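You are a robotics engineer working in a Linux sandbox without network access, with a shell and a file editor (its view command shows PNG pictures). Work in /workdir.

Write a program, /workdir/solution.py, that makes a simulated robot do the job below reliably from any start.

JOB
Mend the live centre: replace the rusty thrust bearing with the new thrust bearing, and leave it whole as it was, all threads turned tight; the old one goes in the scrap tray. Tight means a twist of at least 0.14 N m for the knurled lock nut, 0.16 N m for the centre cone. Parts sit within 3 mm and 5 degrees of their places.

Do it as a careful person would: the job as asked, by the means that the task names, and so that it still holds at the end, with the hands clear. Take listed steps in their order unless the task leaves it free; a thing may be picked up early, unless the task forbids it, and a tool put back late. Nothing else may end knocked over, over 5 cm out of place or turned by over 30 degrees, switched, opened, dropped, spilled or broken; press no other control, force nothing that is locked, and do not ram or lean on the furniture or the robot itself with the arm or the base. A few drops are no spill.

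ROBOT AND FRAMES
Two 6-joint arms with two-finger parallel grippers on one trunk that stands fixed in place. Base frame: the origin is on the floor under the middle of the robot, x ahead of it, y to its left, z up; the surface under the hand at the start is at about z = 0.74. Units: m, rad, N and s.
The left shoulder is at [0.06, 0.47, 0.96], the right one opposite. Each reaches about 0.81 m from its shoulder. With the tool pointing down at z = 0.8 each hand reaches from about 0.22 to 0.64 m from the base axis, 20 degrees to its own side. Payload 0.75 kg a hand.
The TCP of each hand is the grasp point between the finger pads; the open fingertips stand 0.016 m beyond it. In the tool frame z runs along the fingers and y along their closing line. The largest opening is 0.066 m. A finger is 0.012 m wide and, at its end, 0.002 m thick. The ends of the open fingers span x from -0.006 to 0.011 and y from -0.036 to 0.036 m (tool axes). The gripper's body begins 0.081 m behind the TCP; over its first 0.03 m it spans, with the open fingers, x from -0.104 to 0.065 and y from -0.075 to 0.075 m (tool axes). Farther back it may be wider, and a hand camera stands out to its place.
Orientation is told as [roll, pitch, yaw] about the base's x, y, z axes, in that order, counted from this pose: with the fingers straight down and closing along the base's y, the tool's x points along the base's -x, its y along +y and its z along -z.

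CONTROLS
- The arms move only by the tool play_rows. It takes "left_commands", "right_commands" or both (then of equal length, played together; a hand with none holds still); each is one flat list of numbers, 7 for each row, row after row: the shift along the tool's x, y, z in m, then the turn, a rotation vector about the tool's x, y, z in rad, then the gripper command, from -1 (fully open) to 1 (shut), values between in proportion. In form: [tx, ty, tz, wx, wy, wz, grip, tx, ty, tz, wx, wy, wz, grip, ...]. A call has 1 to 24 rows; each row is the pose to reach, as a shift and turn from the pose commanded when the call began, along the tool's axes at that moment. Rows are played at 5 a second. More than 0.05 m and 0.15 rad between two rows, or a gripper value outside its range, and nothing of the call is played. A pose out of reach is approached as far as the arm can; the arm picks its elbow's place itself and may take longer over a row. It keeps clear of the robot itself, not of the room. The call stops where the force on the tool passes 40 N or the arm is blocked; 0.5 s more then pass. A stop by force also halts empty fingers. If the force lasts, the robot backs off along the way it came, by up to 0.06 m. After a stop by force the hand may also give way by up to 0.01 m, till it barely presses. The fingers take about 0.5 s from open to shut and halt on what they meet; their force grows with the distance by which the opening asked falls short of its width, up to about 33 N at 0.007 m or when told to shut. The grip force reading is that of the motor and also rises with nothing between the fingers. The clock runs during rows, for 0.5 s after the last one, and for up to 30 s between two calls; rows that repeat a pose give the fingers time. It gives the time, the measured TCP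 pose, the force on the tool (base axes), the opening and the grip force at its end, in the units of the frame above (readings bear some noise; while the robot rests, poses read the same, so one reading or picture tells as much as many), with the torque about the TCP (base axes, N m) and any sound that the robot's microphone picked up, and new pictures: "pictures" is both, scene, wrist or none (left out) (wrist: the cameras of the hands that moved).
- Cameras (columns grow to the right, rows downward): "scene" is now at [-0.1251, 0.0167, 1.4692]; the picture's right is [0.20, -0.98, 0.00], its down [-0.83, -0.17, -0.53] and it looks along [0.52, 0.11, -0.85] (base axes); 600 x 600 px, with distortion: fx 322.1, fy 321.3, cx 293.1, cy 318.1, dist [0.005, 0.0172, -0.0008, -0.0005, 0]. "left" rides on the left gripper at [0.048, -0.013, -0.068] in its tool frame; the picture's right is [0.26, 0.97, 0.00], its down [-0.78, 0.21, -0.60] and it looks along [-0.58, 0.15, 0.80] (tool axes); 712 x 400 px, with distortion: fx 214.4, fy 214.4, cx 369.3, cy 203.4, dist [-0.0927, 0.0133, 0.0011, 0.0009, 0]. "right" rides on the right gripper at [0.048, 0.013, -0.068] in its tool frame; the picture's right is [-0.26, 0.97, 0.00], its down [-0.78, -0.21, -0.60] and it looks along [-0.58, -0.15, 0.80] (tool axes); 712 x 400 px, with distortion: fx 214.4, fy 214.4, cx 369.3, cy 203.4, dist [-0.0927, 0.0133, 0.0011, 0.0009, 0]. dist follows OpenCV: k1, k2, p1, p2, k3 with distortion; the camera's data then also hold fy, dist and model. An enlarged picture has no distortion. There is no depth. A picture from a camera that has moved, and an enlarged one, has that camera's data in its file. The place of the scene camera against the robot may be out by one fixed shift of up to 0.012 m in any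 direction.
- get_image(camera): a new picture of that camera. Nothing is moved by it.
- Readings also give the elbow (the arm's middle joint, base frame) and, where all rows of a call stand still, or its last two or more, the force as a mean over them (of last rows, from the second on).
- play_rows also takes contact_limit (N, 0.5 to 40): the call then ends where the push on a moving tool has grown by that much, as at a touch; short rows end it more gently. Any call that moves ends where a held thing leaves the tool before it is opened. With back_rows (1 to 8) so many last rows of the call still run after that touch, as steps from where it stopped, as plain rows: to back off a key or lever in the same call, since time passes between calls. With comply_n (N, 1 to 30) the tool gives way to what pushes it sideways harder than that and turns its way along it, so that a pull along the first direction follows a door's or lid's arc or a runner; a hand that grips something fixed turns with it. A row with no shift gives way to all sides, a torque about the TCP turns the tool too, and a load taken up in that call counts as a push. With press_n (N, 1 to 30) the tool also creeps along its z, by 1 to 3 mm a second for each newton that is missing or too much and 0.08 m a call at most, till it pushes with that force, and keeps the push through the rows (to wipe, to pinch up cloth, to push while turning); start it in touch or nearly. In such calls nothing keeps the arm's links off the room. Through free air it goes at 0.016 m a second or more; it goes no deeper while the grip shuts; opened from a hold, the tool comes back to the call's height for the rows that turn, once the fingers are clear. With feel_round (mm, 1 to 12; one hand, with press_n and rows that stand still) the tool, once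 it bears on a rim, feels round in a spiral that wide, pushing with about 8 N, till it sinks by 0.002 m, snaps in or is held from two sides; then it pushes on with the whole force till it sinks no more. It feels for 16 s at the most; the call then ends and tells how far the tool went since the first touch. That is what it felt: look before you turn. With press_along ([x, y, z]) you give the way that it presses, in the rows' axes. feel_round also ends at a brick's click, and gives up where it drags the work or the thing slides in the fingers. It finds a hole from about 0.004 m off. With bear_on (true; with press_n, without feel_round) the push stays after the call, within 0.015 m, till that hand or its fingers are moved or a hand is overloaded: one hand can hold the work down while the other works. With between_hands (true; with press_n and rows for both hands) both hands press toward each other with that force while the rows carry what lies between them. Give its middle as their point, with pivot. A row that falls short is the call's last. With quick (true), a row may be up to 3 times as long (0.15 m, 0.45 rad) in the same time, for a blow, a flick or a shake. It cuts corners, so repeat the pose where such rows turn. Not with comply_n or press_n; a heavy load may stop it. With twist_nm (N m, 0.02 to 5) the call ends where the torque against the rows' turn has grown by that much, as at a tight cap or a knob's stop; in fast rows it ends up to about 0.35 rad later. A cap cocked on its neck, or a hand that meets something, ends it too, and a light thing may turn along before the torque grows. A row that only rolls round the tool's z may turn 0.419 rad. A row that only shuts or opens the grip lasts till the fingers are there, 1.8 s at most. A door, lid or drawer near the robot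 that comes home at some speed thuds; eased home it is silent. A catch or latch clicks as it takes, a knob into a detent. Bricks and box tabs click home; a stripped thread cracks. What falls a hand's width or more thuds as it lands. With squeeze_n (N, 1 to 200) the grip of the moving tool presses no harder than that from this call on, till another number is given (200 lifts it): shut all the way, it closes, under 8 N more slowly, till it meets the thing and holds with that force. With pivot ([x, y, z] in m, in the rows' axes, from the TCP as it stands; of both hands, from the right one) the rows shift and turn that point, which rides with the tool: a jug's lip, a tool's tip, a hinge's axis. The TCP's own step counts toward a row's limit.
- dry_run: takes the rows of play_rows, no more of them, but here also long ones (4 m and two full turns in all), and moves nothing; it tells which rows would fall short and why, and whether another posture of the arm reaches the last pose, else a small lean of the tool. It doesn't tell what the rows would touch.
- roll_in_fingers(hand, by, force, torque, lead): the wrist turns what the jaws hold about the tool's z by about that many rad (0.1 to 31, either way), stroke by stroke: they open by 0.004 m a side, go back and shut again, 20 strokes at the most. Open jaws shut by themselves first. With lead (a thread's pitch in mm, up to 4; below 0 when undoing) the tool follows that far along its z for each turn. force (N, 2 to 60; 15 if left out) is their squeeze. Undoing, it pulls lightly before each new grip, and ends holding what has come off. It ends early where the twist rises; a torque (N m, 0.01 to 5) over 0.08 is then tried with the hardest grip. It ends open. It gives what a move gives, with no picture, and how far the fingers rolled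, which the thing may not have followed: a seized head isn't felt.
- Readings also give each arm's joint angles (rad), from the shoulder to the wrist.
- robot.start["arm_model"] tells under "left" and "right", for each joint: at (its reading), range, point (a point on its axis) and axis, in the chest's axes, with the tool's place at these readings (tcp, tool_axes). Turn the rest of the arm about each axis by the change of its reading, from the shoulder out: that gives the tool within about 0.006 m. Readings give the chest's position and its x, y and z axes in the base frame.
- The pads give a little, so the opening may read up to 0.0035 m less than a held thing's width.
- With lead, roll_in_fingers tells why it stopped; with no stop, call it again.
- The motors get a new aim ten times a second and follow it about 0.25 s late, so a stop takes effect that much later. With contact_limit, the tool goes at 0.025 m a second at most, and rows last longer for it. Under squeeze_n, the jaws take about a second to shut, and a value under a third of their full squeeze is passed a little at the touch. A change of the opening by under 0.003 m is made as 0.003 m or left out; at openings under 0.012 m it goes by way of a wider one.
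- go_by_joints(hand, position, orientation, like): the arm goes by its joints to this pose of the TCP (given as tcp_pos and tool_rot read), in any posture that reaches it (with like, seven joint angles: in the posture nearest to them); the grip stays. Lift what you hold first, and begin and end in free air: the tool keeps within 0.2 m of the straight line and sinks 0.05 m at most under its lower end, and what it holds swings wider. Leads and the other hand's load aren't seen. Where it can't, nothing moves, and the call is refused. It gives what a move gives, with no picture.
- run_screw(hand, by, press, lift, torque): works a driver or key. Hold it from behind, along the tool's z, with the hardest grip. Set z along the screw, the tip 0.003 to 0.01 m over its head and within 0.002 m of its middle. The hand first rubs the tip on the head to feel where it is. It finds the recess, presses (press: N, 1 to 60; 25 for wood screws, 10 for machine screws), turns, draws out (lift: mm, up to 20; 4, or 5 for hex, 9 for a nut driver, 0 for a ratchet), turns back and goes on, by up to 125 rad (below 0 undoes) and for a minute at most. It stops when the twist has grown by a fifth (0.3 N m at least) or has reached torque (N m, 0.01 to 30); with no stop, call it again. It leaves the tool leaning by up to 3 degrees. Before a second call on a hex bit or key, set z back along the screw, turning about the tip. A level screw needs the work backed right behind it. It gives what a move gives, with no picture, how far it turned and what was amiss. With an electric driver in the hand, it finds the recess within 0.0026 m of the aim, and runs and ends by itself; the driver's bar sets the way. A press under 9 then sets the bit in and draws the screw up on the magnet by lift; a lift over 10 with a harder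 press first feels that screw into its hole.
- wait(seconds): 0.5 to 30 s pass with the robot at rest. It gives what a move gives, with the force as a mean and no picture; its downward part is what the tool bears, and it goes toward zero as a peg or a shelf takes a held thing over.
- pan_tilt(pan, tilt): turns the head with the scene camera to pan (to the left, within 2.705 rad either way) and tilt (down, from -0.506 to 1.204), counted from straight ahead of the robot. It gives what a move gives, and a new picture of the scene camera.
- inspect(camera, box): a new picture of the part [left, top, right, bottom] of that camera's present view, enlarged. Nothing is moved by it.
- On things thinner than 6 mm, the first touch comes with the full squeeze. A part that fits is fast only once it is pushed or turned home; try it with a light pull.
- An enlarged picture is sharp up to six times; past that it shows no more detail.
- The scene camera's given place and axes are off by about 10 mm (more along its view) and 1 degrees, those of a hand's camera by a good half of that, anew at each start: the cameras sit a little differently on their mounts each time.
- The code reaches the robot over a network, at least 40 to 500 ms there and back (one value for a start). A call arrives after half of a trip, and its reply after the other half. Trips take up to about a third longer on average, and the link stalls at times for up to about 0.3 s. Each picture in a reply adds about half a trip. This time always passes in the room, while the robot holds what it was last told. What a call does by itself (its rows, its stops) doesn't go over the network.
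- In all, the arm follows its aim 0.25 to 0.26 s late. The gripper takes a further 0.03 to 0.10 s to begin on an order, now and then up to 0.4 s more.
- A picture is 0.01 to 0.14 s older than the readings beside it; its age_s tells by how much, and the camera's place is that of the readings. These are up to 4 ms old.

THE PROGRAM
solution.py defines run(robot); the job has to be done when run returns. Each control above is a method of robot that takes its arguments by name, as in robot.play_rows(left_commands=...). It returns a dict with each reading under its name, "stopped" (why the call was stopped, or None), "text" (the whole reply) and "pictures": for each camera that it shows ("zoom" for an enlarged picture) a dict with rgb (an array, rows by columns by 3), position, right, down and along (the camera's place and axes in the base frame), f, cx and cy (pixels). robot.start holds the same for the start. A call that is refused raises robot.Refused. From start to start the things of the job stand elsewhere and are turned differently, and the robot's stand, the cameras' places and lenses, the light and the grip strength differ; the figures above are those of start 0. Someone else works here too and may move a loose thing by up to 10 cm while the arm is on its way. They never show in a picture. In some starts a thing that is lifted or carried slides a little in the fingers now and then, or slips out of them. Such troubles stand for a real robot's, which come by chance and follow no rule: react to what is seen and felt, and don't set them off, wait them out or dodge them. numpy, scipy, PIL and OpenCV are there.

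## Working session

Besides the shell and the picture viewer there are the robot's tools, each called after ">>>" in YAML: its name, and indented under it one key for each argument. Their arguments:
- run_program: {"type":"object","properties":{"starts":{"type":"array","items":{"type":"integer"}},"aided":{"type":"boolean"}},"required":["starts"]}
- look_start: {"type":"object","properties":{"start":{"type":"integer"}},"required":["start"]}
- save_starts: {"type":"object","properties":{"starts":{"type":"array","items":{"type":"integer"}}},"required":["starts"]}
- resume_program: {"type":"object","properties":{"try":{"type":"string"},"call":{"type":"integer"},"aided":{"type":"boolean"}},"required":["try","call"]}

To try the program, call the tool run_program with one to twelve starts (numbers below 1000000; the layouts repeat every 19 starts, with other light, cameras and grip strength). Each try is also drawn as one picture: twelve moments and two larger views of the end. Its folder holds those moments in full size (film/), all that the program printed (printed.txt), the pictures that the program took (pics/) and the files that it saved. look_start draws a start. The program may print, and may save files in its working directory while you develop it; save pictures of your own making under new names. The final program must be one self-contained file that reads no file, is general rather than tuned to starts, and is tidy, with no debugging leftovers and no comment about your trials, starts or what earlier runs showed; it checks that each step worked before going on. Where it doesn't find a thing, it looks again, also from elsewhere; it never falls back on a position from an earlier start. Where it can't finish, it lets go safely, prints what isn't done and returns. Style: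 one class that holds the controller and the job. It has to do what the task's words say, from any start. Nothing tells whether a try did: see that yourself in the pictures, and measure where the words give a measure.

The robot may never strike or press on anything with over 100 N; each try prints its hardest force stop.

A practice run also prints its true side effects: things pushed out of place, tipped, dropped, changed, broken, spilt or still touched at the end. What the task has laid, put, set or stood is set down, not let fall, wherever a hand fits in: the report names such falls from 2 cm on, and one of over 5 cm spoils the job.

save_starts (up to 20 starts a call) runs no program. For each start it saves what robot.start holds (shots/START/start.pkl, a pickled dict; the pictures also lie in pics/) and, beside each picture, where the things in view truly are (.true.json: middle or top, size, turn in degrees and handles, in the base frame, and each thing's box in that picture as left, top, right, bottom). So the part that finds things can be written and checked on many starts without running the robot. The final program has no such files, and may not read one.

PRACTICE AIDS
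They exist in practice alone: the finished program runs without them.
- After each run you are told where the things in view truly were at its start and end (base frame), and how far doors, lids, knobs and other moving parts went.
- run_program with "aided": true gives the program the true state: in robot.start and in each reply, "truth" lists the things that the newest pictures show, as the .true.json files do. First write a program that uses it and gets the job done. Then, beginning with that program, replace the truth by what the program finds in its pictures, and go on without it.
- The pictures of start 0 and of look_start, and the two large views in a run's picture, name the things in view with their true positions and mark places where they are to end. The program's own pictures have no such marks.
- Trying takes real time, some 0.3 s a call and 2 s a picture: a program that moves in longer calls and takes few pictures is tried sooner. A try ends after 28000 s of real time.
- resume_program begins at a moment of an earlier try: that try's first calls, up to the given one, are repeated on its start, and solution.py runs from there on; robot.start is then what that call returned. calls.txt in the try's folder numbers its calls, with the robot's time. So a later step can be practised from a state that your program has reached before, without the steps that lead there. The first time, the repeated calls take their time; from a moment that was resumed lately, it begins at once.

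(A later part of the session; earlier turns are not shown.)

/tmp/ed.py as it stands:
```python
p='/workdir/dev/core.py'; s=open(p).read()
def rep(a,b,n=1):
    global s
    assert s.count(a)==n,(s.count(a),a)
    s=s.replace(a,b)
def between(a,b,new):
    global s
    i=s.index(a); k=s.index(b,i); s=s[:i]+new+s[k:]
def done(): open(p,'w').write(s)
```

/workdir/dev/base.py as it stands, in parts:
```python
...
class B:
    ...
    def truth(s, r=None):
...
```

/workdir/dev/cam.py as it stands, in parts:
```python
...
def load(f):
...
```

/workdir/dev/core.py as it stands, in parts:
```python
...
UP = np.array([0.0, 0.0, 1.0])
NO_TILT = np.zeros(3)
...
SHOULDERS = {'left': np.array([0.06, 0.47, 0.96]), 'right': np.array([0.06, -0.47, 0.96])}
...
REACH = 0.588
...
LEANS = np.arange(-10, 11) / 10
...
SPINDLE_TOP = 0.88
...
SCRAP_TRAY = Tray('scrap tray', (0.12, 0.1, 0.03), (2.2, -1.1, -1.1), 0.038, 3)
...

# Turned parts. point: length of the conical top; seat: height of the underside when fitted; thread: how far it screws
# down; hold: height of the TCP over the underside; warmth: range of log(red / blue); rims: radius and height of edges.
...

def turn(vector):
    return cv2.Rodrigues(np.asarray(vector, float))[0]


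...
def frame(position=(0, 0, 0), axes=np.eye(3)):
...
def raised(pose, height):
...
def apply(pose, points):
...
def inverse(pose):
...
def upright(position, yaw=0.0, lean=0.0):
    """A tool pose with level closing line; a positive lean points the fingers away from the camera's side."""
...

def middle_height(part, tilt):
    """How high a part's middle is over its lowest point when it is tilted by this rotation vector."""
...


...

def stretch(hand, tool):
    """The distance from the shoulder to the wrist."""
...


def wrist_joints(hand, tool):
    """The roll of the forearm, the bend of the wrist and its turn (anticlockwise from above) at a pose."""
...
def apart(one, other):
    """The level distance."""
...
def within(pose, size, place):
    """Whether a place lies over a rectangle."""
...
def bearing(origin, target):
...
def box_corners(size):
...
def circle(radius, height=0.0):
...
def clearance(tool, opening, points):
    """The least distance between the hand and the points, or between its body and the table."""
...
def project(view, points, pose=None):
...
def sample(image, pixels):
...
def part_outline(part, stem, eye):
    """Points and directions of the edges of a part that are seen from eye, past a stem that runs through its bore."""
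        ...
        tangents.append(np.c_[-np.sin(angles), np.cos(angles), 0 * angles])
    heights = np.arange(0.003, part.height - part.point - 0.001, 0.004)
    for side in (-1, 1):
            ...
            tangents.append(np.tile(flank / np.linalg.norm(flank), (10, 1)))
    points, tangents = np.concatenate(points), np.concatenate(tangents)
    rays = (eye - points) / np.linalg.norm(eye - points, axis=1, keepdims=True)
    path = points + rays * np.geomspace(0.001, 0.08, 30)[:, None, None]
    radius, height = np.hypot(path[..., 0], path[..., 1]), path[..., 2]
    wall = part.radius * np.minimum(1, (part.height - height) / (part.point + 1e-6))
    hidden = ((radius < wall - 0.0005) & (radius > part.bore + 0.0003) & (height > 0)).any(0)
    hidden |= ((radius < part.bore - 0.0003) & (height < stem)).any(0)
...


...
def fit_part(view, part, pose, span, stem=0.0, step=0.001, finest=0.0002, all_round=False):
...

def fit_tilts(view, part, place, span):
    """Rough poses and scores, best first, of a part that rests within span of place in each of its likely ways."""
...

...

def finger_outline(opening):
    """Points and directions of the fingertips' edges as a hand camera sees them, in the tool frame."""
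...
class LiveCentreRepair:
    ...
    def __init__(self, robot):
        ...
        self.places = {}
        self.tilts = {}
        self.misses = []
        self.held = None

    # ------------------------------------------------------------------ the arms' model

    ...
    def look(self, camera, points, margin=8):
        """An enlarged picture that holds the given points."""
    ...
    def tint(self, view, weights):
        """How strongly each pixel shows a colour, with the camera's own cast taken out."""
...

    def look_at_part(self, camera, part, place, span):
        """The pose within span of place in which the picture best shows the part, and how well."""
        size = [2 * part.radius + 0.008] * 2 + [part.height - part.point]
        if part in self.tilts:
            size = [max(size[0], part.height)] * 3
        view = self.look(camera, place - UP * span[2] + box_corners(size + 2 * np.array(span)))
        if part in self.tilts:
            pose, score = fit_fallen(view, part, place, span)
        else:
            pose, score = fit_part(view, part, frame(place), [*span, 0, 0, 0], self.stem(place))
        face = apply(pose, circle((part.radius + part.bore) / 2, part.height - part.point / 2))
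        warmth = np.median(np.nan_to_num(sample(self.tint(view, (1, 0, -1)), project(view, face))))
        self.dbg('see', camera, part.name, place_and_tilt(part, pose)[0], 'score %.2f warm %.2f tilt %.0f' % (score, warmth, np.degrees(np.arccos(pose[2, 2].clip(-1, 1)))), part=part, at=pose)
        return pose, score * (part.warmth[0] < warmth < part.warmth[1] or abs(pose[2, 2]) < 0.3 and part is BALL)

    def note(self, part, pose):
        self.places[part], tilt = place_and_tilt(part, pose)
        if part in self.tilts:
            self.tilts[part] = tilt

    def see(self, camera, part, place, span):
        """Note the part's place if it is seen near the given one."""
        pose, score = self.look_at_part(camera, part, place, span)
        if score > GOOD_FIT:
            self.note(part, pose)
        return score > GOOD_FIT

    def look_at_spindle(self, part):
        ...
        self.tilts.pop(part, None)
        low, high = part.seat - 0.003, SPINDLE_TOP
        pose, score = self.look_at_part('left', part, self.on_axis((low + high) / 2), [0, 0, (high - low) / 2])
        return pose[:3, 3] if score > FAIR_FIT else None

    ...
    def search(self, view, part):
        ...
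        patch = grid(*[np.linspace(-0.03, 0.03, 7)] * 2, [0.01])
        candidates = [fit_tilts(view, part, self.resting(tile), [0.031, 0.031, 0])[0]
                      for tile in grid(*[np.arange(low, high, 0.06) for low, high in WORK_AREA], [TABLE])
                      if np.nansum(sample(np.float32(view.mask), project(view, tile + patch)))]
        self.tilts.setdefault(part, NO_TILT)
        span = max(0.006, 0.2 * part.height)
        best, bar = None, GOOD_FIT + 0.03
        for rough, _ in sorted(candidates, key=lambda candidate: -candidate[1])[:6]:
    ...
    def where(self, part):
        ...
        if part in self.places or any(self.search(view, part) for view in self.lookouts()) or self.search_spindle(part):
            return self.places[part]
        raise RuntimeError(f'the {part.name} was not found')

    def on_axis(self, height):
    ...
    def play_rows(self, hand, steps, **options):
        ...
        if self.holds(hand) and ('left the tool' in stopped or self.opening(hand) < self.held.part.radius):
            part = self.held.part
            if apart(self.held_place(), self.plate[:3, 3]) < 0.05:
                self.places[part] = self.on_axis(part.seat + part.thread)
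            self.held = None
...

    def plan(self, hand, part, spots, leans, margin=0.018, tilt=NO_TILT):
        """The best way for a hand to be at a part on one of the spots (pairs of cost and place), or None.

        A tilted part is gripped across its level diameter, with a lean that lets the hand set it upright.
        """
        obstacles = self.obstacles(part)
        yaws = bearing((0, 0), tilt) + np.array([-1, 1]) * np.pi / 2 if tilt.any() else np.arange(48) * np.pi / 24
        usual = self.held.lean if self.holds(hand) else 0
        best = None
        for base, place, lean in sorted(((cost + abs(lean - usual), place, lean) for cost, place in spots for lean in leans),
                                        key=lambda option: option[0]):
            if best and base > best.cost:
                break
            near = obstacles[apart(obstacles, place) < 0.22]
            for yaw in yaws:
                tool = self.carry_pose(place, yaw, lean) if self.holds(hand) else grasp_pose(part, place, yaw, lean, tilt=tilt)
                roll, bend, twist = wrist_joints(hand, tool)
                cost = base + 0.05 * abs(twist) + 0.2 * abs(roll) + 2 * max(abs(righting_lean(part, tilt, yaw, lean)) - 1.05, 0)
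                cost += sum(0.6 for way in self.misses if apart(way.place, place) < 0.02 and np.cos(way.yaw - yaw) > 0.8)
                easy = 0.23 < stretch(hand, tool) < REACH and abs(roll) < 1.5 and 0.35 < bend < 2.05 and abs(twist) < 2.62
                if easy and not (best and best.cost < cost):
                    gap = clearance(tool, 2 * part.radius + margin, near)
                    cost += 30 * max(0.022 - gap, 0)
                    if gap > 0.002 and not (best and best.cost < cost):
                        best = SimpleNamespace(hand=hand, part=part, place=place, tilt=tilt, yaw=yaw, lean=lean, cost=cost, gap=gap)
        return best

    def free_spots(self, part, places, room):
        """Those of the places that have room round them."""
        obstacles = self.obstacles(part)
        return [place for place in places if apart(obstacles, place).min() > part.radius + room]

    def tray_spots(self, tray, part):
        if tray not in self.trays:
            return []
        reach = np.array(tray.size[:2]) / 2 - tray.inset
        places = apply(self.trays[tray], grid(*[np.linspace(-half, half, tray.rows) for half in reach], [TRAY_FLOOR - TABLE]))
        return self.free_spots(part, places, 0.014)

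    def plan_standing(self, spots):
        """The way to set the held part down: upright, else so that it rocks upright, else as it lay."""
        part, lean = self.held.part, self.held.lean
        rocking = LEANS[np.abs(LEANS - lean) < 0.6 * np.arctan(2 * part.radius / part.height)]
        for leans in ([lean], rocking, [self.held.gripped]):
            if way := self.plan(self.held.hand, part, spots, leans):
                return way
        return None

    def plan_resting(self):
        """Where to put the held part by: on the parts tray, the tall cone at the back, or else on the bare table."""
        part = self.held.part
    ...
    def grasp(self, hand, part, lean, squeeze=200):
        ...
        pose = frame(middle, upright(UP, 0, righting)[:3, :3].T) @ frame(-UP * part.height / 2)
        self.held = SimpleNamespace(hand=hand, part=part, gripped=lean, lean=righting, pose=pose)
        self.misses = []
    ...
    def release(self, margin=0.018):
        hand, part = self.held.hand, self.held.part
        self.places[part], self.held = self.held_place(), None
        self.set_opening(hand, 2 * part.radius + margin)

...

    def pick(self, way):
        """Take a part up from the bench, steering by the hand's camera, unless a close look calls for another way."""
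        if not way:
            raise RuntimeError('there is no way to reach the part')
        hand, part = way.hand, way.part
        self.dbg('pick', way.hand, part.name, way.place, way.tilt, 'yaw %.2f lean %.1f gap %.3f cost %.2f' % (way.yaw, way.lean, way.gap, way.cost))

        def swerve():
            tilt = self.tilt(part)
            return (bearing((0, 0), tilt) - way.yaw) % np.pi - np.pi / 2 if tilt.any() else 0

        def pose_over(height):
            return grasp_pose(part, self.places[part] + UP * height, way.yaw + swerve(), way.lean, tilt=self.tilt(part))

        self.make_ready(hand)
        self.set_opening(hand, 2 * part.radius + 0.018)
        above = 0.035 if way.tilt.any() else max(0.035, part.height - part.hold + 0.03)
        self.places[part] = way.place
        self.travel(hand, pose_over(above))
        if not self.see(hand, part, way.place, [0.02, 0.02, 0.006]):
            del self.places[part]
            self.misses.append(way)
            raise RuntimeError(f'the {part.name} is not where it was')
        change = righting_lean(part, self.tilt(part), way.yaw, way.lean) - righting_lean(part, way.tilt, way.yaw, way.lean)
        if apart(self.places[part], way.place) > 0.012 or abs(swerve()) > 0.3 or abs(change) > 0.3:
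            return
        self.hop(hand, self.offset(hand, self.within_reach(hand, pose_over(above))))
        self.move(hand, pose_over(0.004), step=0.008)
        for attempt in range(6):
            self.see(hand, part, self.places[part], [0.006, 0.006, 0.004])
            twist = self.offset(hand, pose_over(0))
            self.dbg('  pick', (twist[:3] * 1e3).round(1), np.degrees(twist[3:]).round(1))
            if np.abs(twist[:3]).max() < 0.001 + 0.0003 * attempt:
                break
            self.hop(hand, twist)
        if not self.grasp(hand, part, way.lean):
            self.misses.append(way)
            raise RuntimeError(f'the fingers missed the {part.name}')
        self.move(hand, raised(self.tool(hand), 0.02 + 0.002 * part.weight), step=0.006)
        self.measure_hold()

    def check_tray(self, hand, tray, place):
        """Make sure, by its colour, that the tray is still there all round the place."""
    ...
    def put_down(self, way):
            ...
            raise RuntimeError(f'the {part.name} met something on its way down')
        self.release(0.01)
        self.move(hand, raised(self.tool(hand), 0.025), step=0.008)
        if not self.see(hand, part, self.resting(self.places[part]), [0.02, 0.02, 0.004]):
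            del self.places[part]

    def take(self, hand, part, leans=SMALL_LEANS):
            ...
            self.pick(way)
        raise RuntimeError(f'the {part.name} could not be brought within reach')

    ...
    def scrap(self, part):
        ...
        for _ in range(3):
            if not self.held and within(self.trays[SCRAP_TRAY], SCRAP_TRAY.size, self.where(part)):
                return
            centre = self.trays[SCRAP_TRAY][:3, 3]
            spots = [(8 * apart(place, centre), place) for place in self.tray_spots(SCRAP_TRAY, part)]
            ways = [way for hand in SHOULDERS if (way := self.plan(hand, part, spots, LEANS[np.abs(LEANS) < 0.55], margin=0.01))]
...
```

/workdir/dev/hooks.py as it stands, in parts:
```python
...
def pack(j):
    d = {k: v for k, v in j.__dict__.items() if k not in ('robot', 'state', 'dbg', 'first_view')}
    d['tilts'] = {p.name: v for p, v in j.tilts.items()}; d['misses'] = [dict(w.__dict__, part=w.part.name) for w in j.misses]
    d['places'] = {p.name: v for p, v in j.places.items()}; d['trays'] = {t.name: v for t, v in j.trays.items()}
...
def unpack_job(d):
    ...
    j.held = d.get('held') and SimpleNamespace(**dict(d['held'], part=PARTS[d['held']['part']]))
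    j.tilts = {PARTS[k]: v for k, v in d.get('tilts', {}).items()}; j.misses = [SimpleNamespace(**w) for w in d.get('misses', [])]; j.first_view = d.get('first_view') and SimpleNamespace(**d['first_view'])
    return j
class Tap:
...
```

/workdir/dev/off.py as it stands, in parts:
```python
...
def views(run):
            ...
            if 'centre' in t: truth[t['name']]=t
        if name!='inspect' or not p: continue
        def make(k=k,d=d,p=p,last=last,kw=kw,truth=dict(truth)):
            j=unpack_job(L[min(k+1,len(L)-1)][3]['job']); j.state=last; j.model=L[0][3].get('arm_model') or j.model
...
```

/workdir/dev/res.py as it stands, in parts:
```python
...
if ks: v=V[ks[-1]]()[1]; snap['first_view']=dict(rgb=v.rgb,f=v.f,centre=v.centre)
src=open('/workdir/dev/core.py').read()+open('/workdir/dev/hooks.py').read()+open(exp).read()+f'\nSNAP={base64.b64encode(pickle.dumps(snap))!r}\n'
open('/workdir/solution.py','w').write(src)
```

```bash
cd /workdir/dev; cat > /tmp/e1.py <<'E'
exec(open('/tmp/ed.py').read())
between("# Turned parts.", "def turn(vector)", '''# Turned parts. seat: height of the underside when fitted; thread: how far it screws down; tight: the twist asked for;
# hold: height of the TCP over the underside; warmth: range of log(red / blue); shape: radius and height of the corners
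# of its outside, from the bottom up; rims: those of the edges that show.
Part = namedtuple('Part', 'name radius bore height seat thread tight hold weight warmth shape rims')
PITCH = 0.0015
LOOSENING = 0.6
SEATED = 0.0037
GOOD_FIT, FAIR_FIT = 0.28, 0.23
NEW = Part('new thrust bearing', 0.016, 0.0073, 0.015, 0.8235, 0, 0, 0.0185, 0, (-0.45, 0.35), ((0.016, 0), (0.016, 0.015)),
           ((0.0158, 0.015), (0.0077, 0.0146), (0.016, 0.001), (0.0073, 0.002)))
RUSTY = NEW._replace(name='rusty thrust bearing', warmth=(0.35, 3))
SPACER = Part('brass spacer', 0.0115, 0.0073, 0.014, 0.8385, 0, 0, 0.0195, 0, (0.3, 3), ((0.0115, 0), (0.0115, 0.014)),
              ((0.0115, 0.0136), (0.0076, 0.0138), (0.0115, 0.001), (0.0073, 0.002)))
BALL = Part('sealed ball bearing', 0.016, 0.0073, 0.011, 0.8525, 0, 0, 0.018, 0, (-3, -0.3), ((0.016, 0), (0.016, 0.011)),
            ((0.0159, 0.0107), (0.014, 0.0106), (0.0099, 0.011), (0.0077, 0.0106), (0.016, 0.0005), (0.0074, 0.0014)))
NUT = Part('knurled lock nut', 0.0132, 0.0054, 0.015, 0.8635, 0.009, 0.14, 0.0195, 0, (-0.45, 0.45),
           ((0.0094, 0), (0.0094, 0.004), (0.0132, 0.0041), (0.0132, 0.015)),
           ((0.0132, 0.015), (0.0054, 0.0142), (0.0137, 0.004), (0.0058, 0.001), (0.0094, 0)))
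CONE = Part('centre cone', 0.0209, 0, 0.104, 0.813, 0.005, 0.16, 0.036, 5, (-0.6, 0.6), ((0.0209, 0), (0.0209, 0.072), (0, 0.104)),
            ((0.0207, 0.0004), (0.0207, 0.0415), (0.0209, 0.0718), (0.0172, 0)))


''')
between("def middle_height(", "def stretch(", '''def wrapped(angle, period=2 * np.pi):
    return (angle + period / 2) % period - period / 2


def body_height(part):
    """The height of a part without its point."""
    return max(height for radius, height in part.shape if radius)


def middle_height(part, tilt):
    """How high a part's middle is over its lowest point when it is tilted by this rotation vector."""
    angle = np.linalg.norm(tilt)
    return max(radius * np.sin(angle) + (part.height / 2 - height) * np.cos(angle) for radius, height in part.shape)


def lying(part, place, tilt):
    """The pose of a tilted part that rests at the height of place, with its middle over it."""
    return frame(place + UP * middle_height(part, tilt), turn(tilt)) @ frame(-UP * part.height / 2)


def place_and_tilt(part, pose):
    """The reverse of lying; a part without a thread is alike on both faces."""
    axis = pose[:3, 2] * (-1 if pose[2, 2] < 0 and not part.thread else 1)
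    tilt = turn(UP * bearing((0, 0), axis)) @ [0, np.arccos(np.clip(axis[2], -1, 1)), 0]
    return apply(pose, UP * part.height / 2) - UP * middle_height(part, tilt), tilt


def likely_tilts(part):
    """The ways in which a fallen part may lie, but for flat: on its side, or propped on an edge."""
    if part is CONE:
        kinds = itertools.product((1.35, np.pi / 2, 1.8, 2.0), range(0, 360, 12))
    elif part is NUT:
        kinds = [*itertools.product((0.45, 2.7), range(0, 360, 45)), *itertools.product([np.pi / 2], range(0, 360, 20))]
    else:
        kinds = [*itertools.product((0.45, 0.9), range(0, 360, 45)), *itertools.product([np.pi / 2], range(0, 180, 20))]
    return [turn(UP * np.radians(way)) @ [0, angle, 0] for angle, way in kinds]


def flat_tilts(part):
    return [NO_TILT, np.array([0, np.pi, 0])] if part is NUT else [NO_TILT]


def grasp_pose(part, place, yaw, lean=0.0, off_axis=0.003, tilt=NO_TILT):
    """The tool's pose with the ends of the pads, off_axis along the tool's x, on the axis of a part at place."""
    height, depth = part.hold - 0.012 + 0.004 * abs(lean), 0.012
    if tilt.any():
        height, depth = max(middle_height(part, tilt), 0.0075 + 0.004 * abs(lean)), depth - 0.1 * part.height
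    return upright(place + UP * height, yaw, lean) @ frame([-off_axis, 0, -depth])


def righting_lean(part, tilt, yaw, lean):
    """The tool's lean at which a tilted part, gripped with this yaw and lean, stands upright."""
    axis = turn(tilt)[:, 2] @ turn(UP * yaw)
    return wrapped(lean + np.arctan2(axis[0], axis[2]), 2 * np.pi if part.thread else np.pi)


''')
between("    heights = np.arange(0.003, part.height - part.point", "    points, tangents = np.concatenate(points), np.concatenate(tangents)\n    rays", '''    for ((radius, low), (next_radius, high)), side in itertools.product(zip(part.shape, part.shape[1:]), (-1, 1)):
        slope = (next_radius - radius) / (high - low)
        slant = (radius + slope * (eye[2] - low)) / np.hypot(*eye[:2])
        if abs(slant) < 1:
            angle, rises = facing + side * np.arccos(slant), np.arange(0.003, high - low - 0.001, 0.004)
            outward = np.array([np.cos(angle), np.sin(angle), 0])
            points.append(radius * outward + low * UP + np.outer(rises, UP + slope * outward))
            tangents.append(np.tile(UP + slope * outward, (len(rises), 1)))
''')
rep("    wall = part.radius * np.minimum(1, (part.height - height) / (part.point + 1e-6))\n", "    wall = np.interp(height, *np.transpose(part.shape)[::-1], left=0, right=0)\n")
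rep("(radius > part.bore + 0.0003) & (height > 0)).any(0)", "(radius > part.bore + 0.0003)).any(0)")
between("def fit_tilts(", "def finger_outline(", '''def fit_roughly(view, part, place, span, tilts):
    """Rough poses and scores, best first, of a part that rests within span of place with each of the tilts."""
    fits = [fit_part(view, part, lying(part, place, tilt), [*span, 0, 0, 0], step=max(0.002, 0.035 * part.height), finest=1,
                     all_round=len(tilts) > 1) for tilt in tilts]
    return sorted(fits, key=lambda fit: -fit[1])


def fit_fallen(view, part, place, span, props):
    """The pose and score of a part within span of place that lies flat, on its side or against one of the props."""
    fits = [fit_part(view, part, lying(part, place, tilt), [*span, 0, 0, 0]) for tilt in flat_tilts(part)]
    fits = [(pose, score + 0.04) for pose, score in fits]
    tilting = 0.0035 / (0.6 * part.height + 0.006)
    for pose, _ in fit_roughly(view, part, place, span, likely_tilts(part))[:6]:
        local = SimpleNamespace(**dict(vars(view), pose=inverse(pose) @ view.pose))
        pose = pose @ fit_part(local, part, np.eye(4), [0.002] * 3 + [tilting] * 2 + [0], step=0.002, finest=0.0003, all_round=True)[0]
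        propped = apart(props, place_and_tilt(part, pose)[0]).min() < max(part.radius + 0.004, 0.5 * part.height)
        if abs(pose[2, 2]) < (0.96 if propped else 0.2):
            fits.append(fit_part(view, part, pose, np.zeros(6)))
    return max(fits, key=lambda fit: fit[1])


''')
rep("        self.tilts = {}\n", "        self.tilts = {}\n        self.upset = set()\n")
between("    def look_at_part(", "    def see(", '''    def look_at_part(self, camera, part, place, span):
        """The pose within span of place in which the picture best shows the part, and how well."""
        fallen = part in self.upset and not self.stem(place)
        size = [2 * part.radius + 0.008] * 2 + [body_height(part)]
        if fallen or self.tilt(part).any():
            size = [max(size[0], part.height)] * 2 + size[:1]
        view = self.look(camera, place - UP * span[2] + box_corners(size + 2 * np.array(span)))
        if fallen:
            pose, score = fit_fallen(view, part, place, span, self.obstacles(part))
        else:
            pose, score = fit_part(view, part, lying(part, place, self.tilt(part)), [*span, 0, 0, 0], self.stem(place))
        face = apply(pose, circle((part.radius + part.bore) / 2, (part.height + body_height(part)) / 2))
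        warmth = np.median(np.nan_to_num(sample(self.tint(view, (1, 0, -1)), project(view, face))))
        self.dbg('see', camera, part.name, place_and_tilt(part, pose)[0], 'score %.2f warm %.2f tilt %.0f' % (score, warmth, np.degrees(np.arccos(pose[2, 2].clip(-1, 1)))), part=part, at=pose)
        return pose, score * (part.warmth[0] < warmth < part.warmth[1] or abs(pose[2, 2]) < 0.7 and part is BALL)

    def note(self, part, pose):
        self.places[part], self.tilts[part] = place_and_tilt(part, pose)

    def lose(self, part):
        """Forget where a part is, and how it lies."""
        self.places.pop(part, None)
        self.tilts.pop(part, None)
        self.upset.add(part)

''')
rep('''        low, high = part.seat - 0.003, SPINDLE_TOP
        pose, score = self.look_at_part('left', part, self.on_axis((low + high) / 2), [0, 0, (high - low) / 2])
''','''        low, high, play = part.seat - 0.003, SPINDLE_TOP, 0 if part.thread else 0.001
        pose, score = self.look_at_part('left', part, self.on_axis((low + high) / 2), [play, play, (high - low) / 2])
''')
rep('''        candidates = [fit_tilts(view, part, self.resting(tile), [0.031, 0.031, 0])[0]
''','''        tilts = flat_tilts(part) + likely_tilts(part) if part in self.upset else [NO_TILT]
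        candidates = [fit_roughly(view, part, self.resting(tile), [0.031, 0.031, 0], tilts)[0]
''')
rep('''        self.tilts.setdefault(part, NO_TILT)
        span = max(0.006, 0.2 * part.height)
''','''        span = max(0.006, 0.12 * part.height)
''')
rep('''            return self.places[part]
        raise RuntimeError(f'the {part.name} was not found')''','''            return self.places[part]
        self.lose(part)
        raise RuntimeError(f'the {part.name} was not found')''')
rep('''            part = self.held.part
            if apart(self.held_place()''','''            part = self.held.part
            self.lose(part)
            if apart(self.held_place()''')
between("    def plan(self, hand", "    def free_spots(", '''    def plan(self, hand, part, spots, leans, margin=0.018, tilt=NO_TILT):
        """The best way for a hand to be at a part on one of the spots (pairs of cost and place), or None.

        A tilted part is gripped near its level diameter, with a lean that lets the hand set it upright.
        """
        obstacles = self.obstacles(part)
        skews = {yaw: abs(turn(tilt)[:, 2] @ turn(UP * yaw)[:, 1]) for yaw in np.arange(48) * np.pi / 24}
        usual = self.held.lean if self.holds(hand) else 0
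        best = None
        for base, place, lean in sorted(((cost + abs(lean - usual), place, lean) for cost, place in spots for lean in leans),
                                        key=lambda option: option[0]):
            if best and base > best.cost:
                break
            near = obstacles[apart(obstacles, place) < 0.22]
            for yaw in (yaw for yaw in skews if skews[yaw] < 0.65 - 5 * part.height * np.sin(np.linalg.norm(tilt))):
                tool = self.carry_pose(place, yaw, lean) if self.holds(hand) else grasp_pose(part, place, yaw, lean, tilt=tilt)
                roll, bend, twist = wrist_joints(hand, tool)
                cost = base + 0.05 * abs(twist) + 0.2 * abs(roll) + 4 * skews[yaw]
                cost += 2 * max(abs(righting_lean(part, tilt, yaw, lean)) - 1.0, 0)
                cost += sum(0.6 for way in self.misses if apart(way.place, place) < 0.02 and np.cos(way.yaw - yaw) > 0.8)
                easy = 0.23 < stretch(hand, tool) < REACH and abs(roll) < 1.5 and 0.35 < bend < 2.05 and abs(twist) < 2.62
                if easy and not (best and best.cost < cost):
                    gap = clearance(tool, 2 * part.radius + margin, near)
                    cost += 30 * max(0.022 - gap, 0)
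                    if gap > 0.002 and not (best and best.cost < cost):
                        best = SimpleNamespace(hand=hand, part=part, place=place, tilt=tilt, yaw=yaw, lean=lean,
                                               margin=margin, cost=cost, gap=gap)
        return best

    def plan_pick(self, hand, part, leans):
        """The way to take a part up: by the hand and with one of the leans if there is room, or else in any way."""
        place, tilt = self.resting(self.where(part)), self.tilt(part)
        way = None if tilt.any() else self.plan(hand, part, [(0, place)], leans)
        if way and way.gap > 0.005:
            return way
        for margin, rise in ((0.018, 0), (0.01, 0), (0.01, 0.003), (0.008, 0.006)):
            ways = [way for arm in SHOULDERS if (way := self.plan(arm, part, [(0, place + UP * rise)], LEANS, margin, tilt))]
            if ways:
                return SimpleNamespace(**vars(min(ways, key=lambda way: way.cost + 0.15 * (way.hand != hand))), rise=rise)
        self.misses.append(SimpleNamespace(place=place, yaw=np.nan))
        self.lose(part)
        raise RuntimeError(f'there is no way to reach the {part.name}')

''')
done()
E
python3 /tmp/e1.py; grep -n "part.point\|\.gripped\|self.tilts\|way.rise" core.py
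```

```text
468:        self.tilts = {}
673:        self.places[part], self.tilts[part] = place_and_tilt(part, pose)
678:        self.tilts.pop(part, None)
691:        self.tilts.pop(part, None)
1035:        return self.tilts.get(part, NO_TILT)
1114:        for leans in ([lean], rocking, [self.held.gripped]):
1158:        tilt = self.tilts.pop(part, NO_TILT)
1174:        size = [2 * part.radius + 0.016] * 2 + [part.height - part.point + 0.008]
```

```bash
cd /workdir/dev; cat > /tmp/e2.py <<'E'
exec(open('/tmp/ed.py').read())
rep('''        for margin, rise in ((0.018, 0), (0.01, 0), (0.01, 0.003), (0.008, 0.006)):''','''        for margin, rise in ((0.018, 0), (0.01, 0), (0.01, 0.003)):''')
rep('''                return SimpleNamespace(**vars(min(ways, key=lambda way: way.cost + 0.15 * (way.hand != hand))), rise=rise)''','''                return min(ways, key=lambda way: way.cost + 0.15 * (way.hand != hand))''')
between("    def plan_standing(", "    def plan_resting(", '''    def plan_standing(self, spots):
        """The way to set the held part down: upright, else so that it rocks upright, else on its side or its head."""
        part, lean = self.held.part, self.held.lean
        tilts = np.abs(LEANS - lean)
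        for leans in ([lean], LEANS[tilts < 0.6 * np.arctan(2 * part.radius / part.height)],
                      LEANS[np.abs(tilts - np.pi / 2) < 0.11], LEANS[tilts > np.pi - 0.11]):
            if way := self.plan(self.held.hand, part, spots, leans):
                return way
        return None

''')
rep("gripped=lean, lean=righting","lean=righting")
rep('''        self.misses = []
        return True
''','''        self.misses = []
        self.upset.discard(part)
        return True
''')
rep("[part.height - part.point + 0.008]","[body_height(part) + 0.008]")
between("    def pick(self, way):", "    def check_tray(", '''    def pick(self, way):
        """Take a part up from the bench, steering by the hand's camera, unless a close look calls for another way."""
        hand, part = way.hand, way.part
        self.dbg('pick', way.hand, part.name, way.place, way.tilt, 'yaw %.2f lean %.1f gap %.3f cost %.2f margin %.3f' % (way.yaw, way.lean, way.gap, way.cost, way.margin))
        self.places[part], yaw = self.resting(way.place), way.yaw
        rise = way.place[2] - self.places[part][2]
        above = 0.035 if way.tilt.any() else max(0.035, part.height - part.hold + 0.03)

        def pose_over(height):
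            return grasp_pose(part, self.places[part] + UP * (rise + height), yaw, way.lean, tilt=self.tilt(part))

        self.make_ready(hand)
        self.set_opening(hand, 2 * part.radius + way.margin)
        self.travel(hand, pose_over(above))
        if not self.see(hand, part, self.places[part], [0.02, 0.02, 0.006]):
            self.misses.append(way)
            self.lose(part)
            raise RuntimeError(f'the {part.name} is not where it was')
        planned, seen = turn(way.tilt)[:, 2], turn(self.tilt(part))[:, 2]
        if apart(self.places[part], way.place) > 0.012 or (planned @ seen if part.thread else abs(planned @ seen)) < 0.95:
            return
        if abs(seen[2]) < 0.8:
            yaw += wrapped(bearing((0, 0), seen) - bearing((0, 0), planned), np.pi)
        self.upset.discard(part)
        self.hop(hand, self.offset(hand, self.within_reach(hand, pose_over(above))))
        self.move(hand, pose_over(0.004), step=0.008)
        for attempt in range(6):
            self.see(hand, part, self.places[part], [0.006, 0.006, 0.004])
            twist = self.offset(hand, pose_over(0))
            self.dbg('  pick', (twist[:3] * 1e3).round(1), np.degrees(twist[3:]).round(1))
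            if np.abs(twist[:3]).max() < 0.001 + 0.0003 * attempt:
                break
            self.hop(hand, twist)
        if not self.grasp(hand, part, way.lean):
            self.misses.append(way)
            self.upset.add(part)
            raise RuntimeError(f'the fingers missed the {part.name}')
        self.move(hand, raised(self.tool(hand), 0.02 + 0.002 * part.weight), step=0.006)
        self.measure_hold()

''')
rep('''        self.release(0.01)
        self.move(hand, raised(self.tool(hand), 0.025), step=0.008)
        if not self.see(hand, part, self.resting(self.places[part]), [0.02, 0.02, 0.004]):
            del self.places[part]
''','''        if abs(way.lean - self.held.lean) > 0.15:
            self.upset.add(part)
        self.release(0.01)
        self.move(hand, raised(self.tool(hand), 0.025), step=0.008)
        if not self.see(hand, part, self.resting(self.places[part]), [0.02, 0.02, 0.004]):
            self.lose(part)
''')
rep('''        self.places[part], self.held = self.held_place(), None
''','''        self.places[part], self.held = place_and_tilt(part, self.tool(hand) @ self.held.pose)[0], None
''')
between('''                continue
            spots, tilt = [(0, self.resting''', "        raise RuntimeError(f'the {part.name} could not be brought within reach')", '''            else:
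                self.pick(self.plan_pick(hand, part, leans))
''')
rep('''            if not self.held and within(self.trays[SCRAP_TRAY], SCRAP_TRAY.size, self.where(part)):
                return
''','''            if not self.held and within(self.trays[SCRAP_TRAY], SCRAP_TRAY.size, self.where(part)):
                if part not in self.upset or len(self.misses) > 1:
                    return
''')
done()
p='/workdir/dev/hooks.py'; s=open(p).read()
rep("d['tilts'] = {p.name: v for p, v in j.tilts.items()}; d['misses'] = [dict(w.__dict__, part=w.part.name) for w in j.misses]","d['tilts'] = {p.name: v for p, v in j.tilts.items()}; d['misses'] = [dict(place=w.place, yaw=w.yaw) for w in j.misses]; d['upset'] = [p.name for p in j.upset]")
rep("    j.tilts = {PARTS","    j.upset = {PARTS[k] for k in d.get('upset', [])}; j.tilts = {PARTS"); done()
p='/workdir/dev/off.py'; s=open(p).read()
rep("    j.tilts = {PARTS","    j.upset = {PARTS[k] for k in d.get('upset', [])}; j.tilts = {PARTS"); done()
E
python3 /tmp/e2.py; cat t1.py | head -40; grep -c . ../runs/029_start0/dbg.txt; python3 - <<'E'
import sys; sys.path.insert(0,'/workdir/dev')
from off import *
V=views('029_start0'); print([(n,V[n]()[1].camera,int(V[n]()[1].f)) for n in V if n>75][:60])
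E
grep DROP ../runs/029_start0/dbg.txt; cat x4.py
```

```text
import sys,time; sys.path.insert(0,'/workdir/dev')
from off import *
from multiprocessing import Pool
AR=1.0
def coarse(j,view,part):
    out=[]
    for tile in grid(*[np.arange(low, high, 0.06) for low, high in WORK_AREA], [TABLE]):
        px=project(view,tile[None])[0]
        if not (-20<px[0]<view.rgb.shape[1]+20 and -20<px[1]<view.rgb.shape[0]+20): continue
        pose,score=max((fit_part(view, part, lying(part,j.resting(tile),t), [0.031, 0.031, 0, 0, 0, 0], finest=1,all_round=AR) for t in likely_tilts(part) if not 0<np.linalg.norm(t)<1),key=lambda f:f[1])
        place,tilt=place_and_tilt(part,pose)
        hidden = j.leaflet is not None and (np.abs(apply(inverse(j.leaflet), place) - [1, 0, 0]) < [1, 0.25, 1]).all()
        if not hidden: out.append((score,place,tilt))
    return sorted(out,key=lambda c:-c[0])
def one(run):
    cv2.setNumThreads(1)
    V=views(run); ks=sorted(V); res=[]
    L=cam.runlog('/workdir/runs/'+run)
    last=max(n for n,name,*_ in L if name=='get_image')
    big=[k for k in ks if k>last and V[k]()[1].f<700]; big=[k for k in big if V[k]()[1].camera=='scene'][:1]+[k for k in big if V[k]()[1].camera=='left' and V[k]()[1].f<260][0:3:2]
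    for k in big:
        j,v=V[k](); T=V[ks[-1]]()[1].truth
        L0=[t for t in L[0][3]['truth'] if t['name']=='centre cone'][0]; off=(j.plate[:3,3]-L0['centre'])*[1,1,0]
        for part in (CONE,NUT,BALL,SPACER,RUSTY):
            c=np.array(T[part.name]['centre'])+off
            if c[2]<0.7 or c[2]>0.8: continue
            taken=[j.plate[:3,3]]+[np.array(T[p.name.replace('new ','')]['centre'])+off for p in PARTS.values() if p is not part]
            t0=time.time(); C=[x for x in coarse(j,v,part) if apart(taken,x[1]).min()>0.022 and (part is CONE or apart(taken[-1],x[1])>0.06)]
            rank=[i for i,x in enumerate(C) if apart(x[1],c)<0.012]
            false=[x[0] for x in C if apart(x[1],c)>0.03][:1]
            res.append((run,k,v.camera,part.name,T[part.name]['tilt'],rank[0] if rank else -1,C[rank[0]][0] if rank else 0,np.degrees(np.linalg.norm(C[rank[0]][2])) if rank else 0,false[0],time.time()-t0))
    return res
if __name__=='__main__':
    R=sum(Pool(2).map(one,[f'029_start{s}' for s in (0,1,2,3,4,5,8,9,11,13,15)]),[])
    pickle.dump(R,open('/tmp/R.pkl','wb'))
    import itertools
    for key,g in itertools.groupby(sorted(R,key=lambda r:(r[3],r[0],r[1])),key=lambda r:(r[3],r[0])):
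        g=list(g); print(key[0][:12].ljust(12),key[1][9:].ljust(2),'%3d'%g[0][4],' | '.join('%2d %.2f/%.2f %2d'%(r[5],r[6],r[8],r[7]) for r in g))
    print(np.mean([r[9] for r in R if r[3]==CONE.name]),np.mean([r[9] for r in R if r[3]!=CONE.name]))
144
[(87, 'left', 675), (89, 'left', 642), (91, 'left', 668), (93, 'left', 533), (95, 'left', 508), (97, 'left', 527), (103, 'left', 532), (105, 'left', 519), (107, 'left', 523), (113, 'left', 545), (115, 'left', 518), (117, 'left', 535), (123, 'left', 544), (125, 'left', 539), (131, 'left', 543), (133, 'left', 526), (135, 'left', 531), (141, 'left', 557), (143, 'left', 526), (145, 'left', 521), (147, 'left', 548), (153, 'left', 557), (155, 'left', 533), (161, 'left', 568), (173, 'left', 495), (175, 'left', 486), (177, 'left', 360), (179, 'left', 362), (184, 'left', 522), (195, 'left', 498), (197, 'left', 496), (199, 'left', 341), (201, 'left', 343), (206, 'left', 602), (217, 'left', 500), (219, 'left', 485), (221, 'left', 320), (223, 'left', 317), (225, 'left', 316), (230, 'left', 497), (239, 'scene', 1927), (240, 'scene', 547), (244, 'left', 179), (248, 'left', 178), (253, 'left', 180), (258, 'left', 180), (264, 'right', 582), (266, 'right', 582), (267, 'right', 605), (269, 'right', 600), (271, 'right', 609), (273, 'right', 698), (275, 'right', 659), (277, 'right', 558), (281, 'right', 183), (286, 'right', 182)]
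82 PRINT DROP centre cone [0.448 0.263 0.895] True {'centre': [0.365, 0.297, 0.767], 'yaw': -55.0, 'tilt': 97}
169 PRINT DROP knurled lock nut [0.468 0.287 0.895] True {'centre': [0.471, 0.288, 0.751], 'yaw': 122.0, 'tilt': 0}
191 PRINT DROP sealed ball bearing [0.408 0.208 0.895] True {'centre': [0.446, 0.219, 0.745], 'yaw': -103.0, 'tilt': 0}
213 PRINT DROP brass spacer [0.444 0.195 0.895] True {'centre': [0.339, 0.215, 0.747], 'yaw': -100.0, 'tilt': 0}
238 PRINT DROP rusty thrust bearing [0.409 0.06  0.895] True {'centre': [0.377, -0.039, 0.747], 'yaw': 90.0, 'tilt': 180}
def go(j, tap):
    rng = np.random.default_rng(int(abs(j.state['left_tcp_pos'][0]) * 1e5))
    j.prepare()
    def drop(part):
        spots = j.tray_spots(PARTS_TRAY, part) if part not in (RUSTY, NEW) else [np.array([j.plate[0, 3] - 0.04, -0.02, TABLE])]
        spot = spots[rng.integers(len(spots))]; share = min(rng.uniform(0.3, 1.3), 1)
        a = j.on_axis(0.895); b = np.r_[spot[:2], 0.895]; p = a + share * (b - a)
        goal = j.carry_pose(p, j.yaw_at('left', p, rng.uniform(-1, 1)))
        j.travel('left', nudge(goal, np.r_[0, 0, 0, rng.normal(0, 0.12, 2), 0]))
        j.held = None; j.grip['left'] = 1 - 2 * (2 * part.radius + 0.004) / FULL_OPENING
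        step = np.r_[(b - a) / np.linalg.norm(b - a) * (0.015 if share < 1 else 0) + UP * (0 if share < 1 else 0.015), 0, 0, 0]
        try: j.play_twists('left', [step * k for k in (1, 2, 3)])
        except RuntimeError: pass
        j.call('wait', seconds=4); j.park('left'); j.call('get_image', camera='scene')
        print('DROP', part.name, p.round(3), tap.seen.get(part.name.replace('new ', '')) == tap.n, {k: v for k, v in tap.truth.get(part.name.replace('new ', ''), {}).items() if k in ('centre', 'tilt', 'yaw')})
    for part in (CONE, NUT, BALL, SPACER, RUSTY):
        try: j.lift_off(part); drop(part)
        except RuntimeError as e: print('trouble', e); j.held = None; break
    for view in j.lookouts(): pass
    j.park('right')
```

```bash
cd /workdir/dev; cat > t2.py <<'E'
from off import *
import time
ims=[]
for run,n,part,span in (('030_start5',93,CONE,.012),('030_start5',104,CONE,.012),('030_start1',92,CONE,.02),('030_start5',255,NUT,.02),('030_start5',261,NUT,.02),('030_start5',286,NUT,.02)):
    j,v=views(run)[n](); t0=time.time()
    L0=[t for t in pickle.load(open(f'../runs/{run}/log.pkl','rb'))[0][3]['truth'] if t['name']=='centre cone'][0]; c=np.array(v.truth[part.name]['centre'])+(j.plate[:3,3]-L0['centre'])*[1,1,0]
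    pose,score=fit_fallen(v,part,j.resting(c+[.004,-.005,0]),[span,span,0 if v.camera=='scene' else .006],j.obstacles(part))
    print(run,n,round(score,2),np.degrees(np.arccos(pose[2,2])).round(),v.truth[part.name]['tilt'],((apply(pose,UP*part.height/2)-c)*1e3).round(1),round(time.time()-t0,1))
    pts,_=part_outline(part,0,apply(inverse(pose),v.pose[:3,3])); im=draw(v,[apply(pose,pts)],gain=1.2,scale=2)
    q=(project(v,c[None])[0]*2).astype(int); r=int(v.f*2*(part.height*.6+.02)/np.linalg.norm(c-v.pose[:3,3]))
    ims.append(cv2.resize(cv2.getRectSubPix(im,(2*r,2*r),tuple(map(float,q))),(330,330),interpolation=cv2.INTER_AREA))
sheet(ims,3,'/tmp/a.png')
E
python3 t2.py
```

```text
030_start5 93 0.42 104.0 103 [0.  0.2 1. ] 1.3
030_start5 104 0.33 105.0 103 [ 0.9  3.2 -4.2] 1.7
030_start1 92 0.39 113.0 115 [2.2 1.1 2.6] 1.1
030_start5 255 0.4 81.0 90 [23.5 17.   5. ] 1.2
030_start5 261 0.42 95.0 90 [15.7  4.   0.7] 1.3
030_start5 286 0.36 79.0 90 [24.2 15.   1. ] 1.2
```

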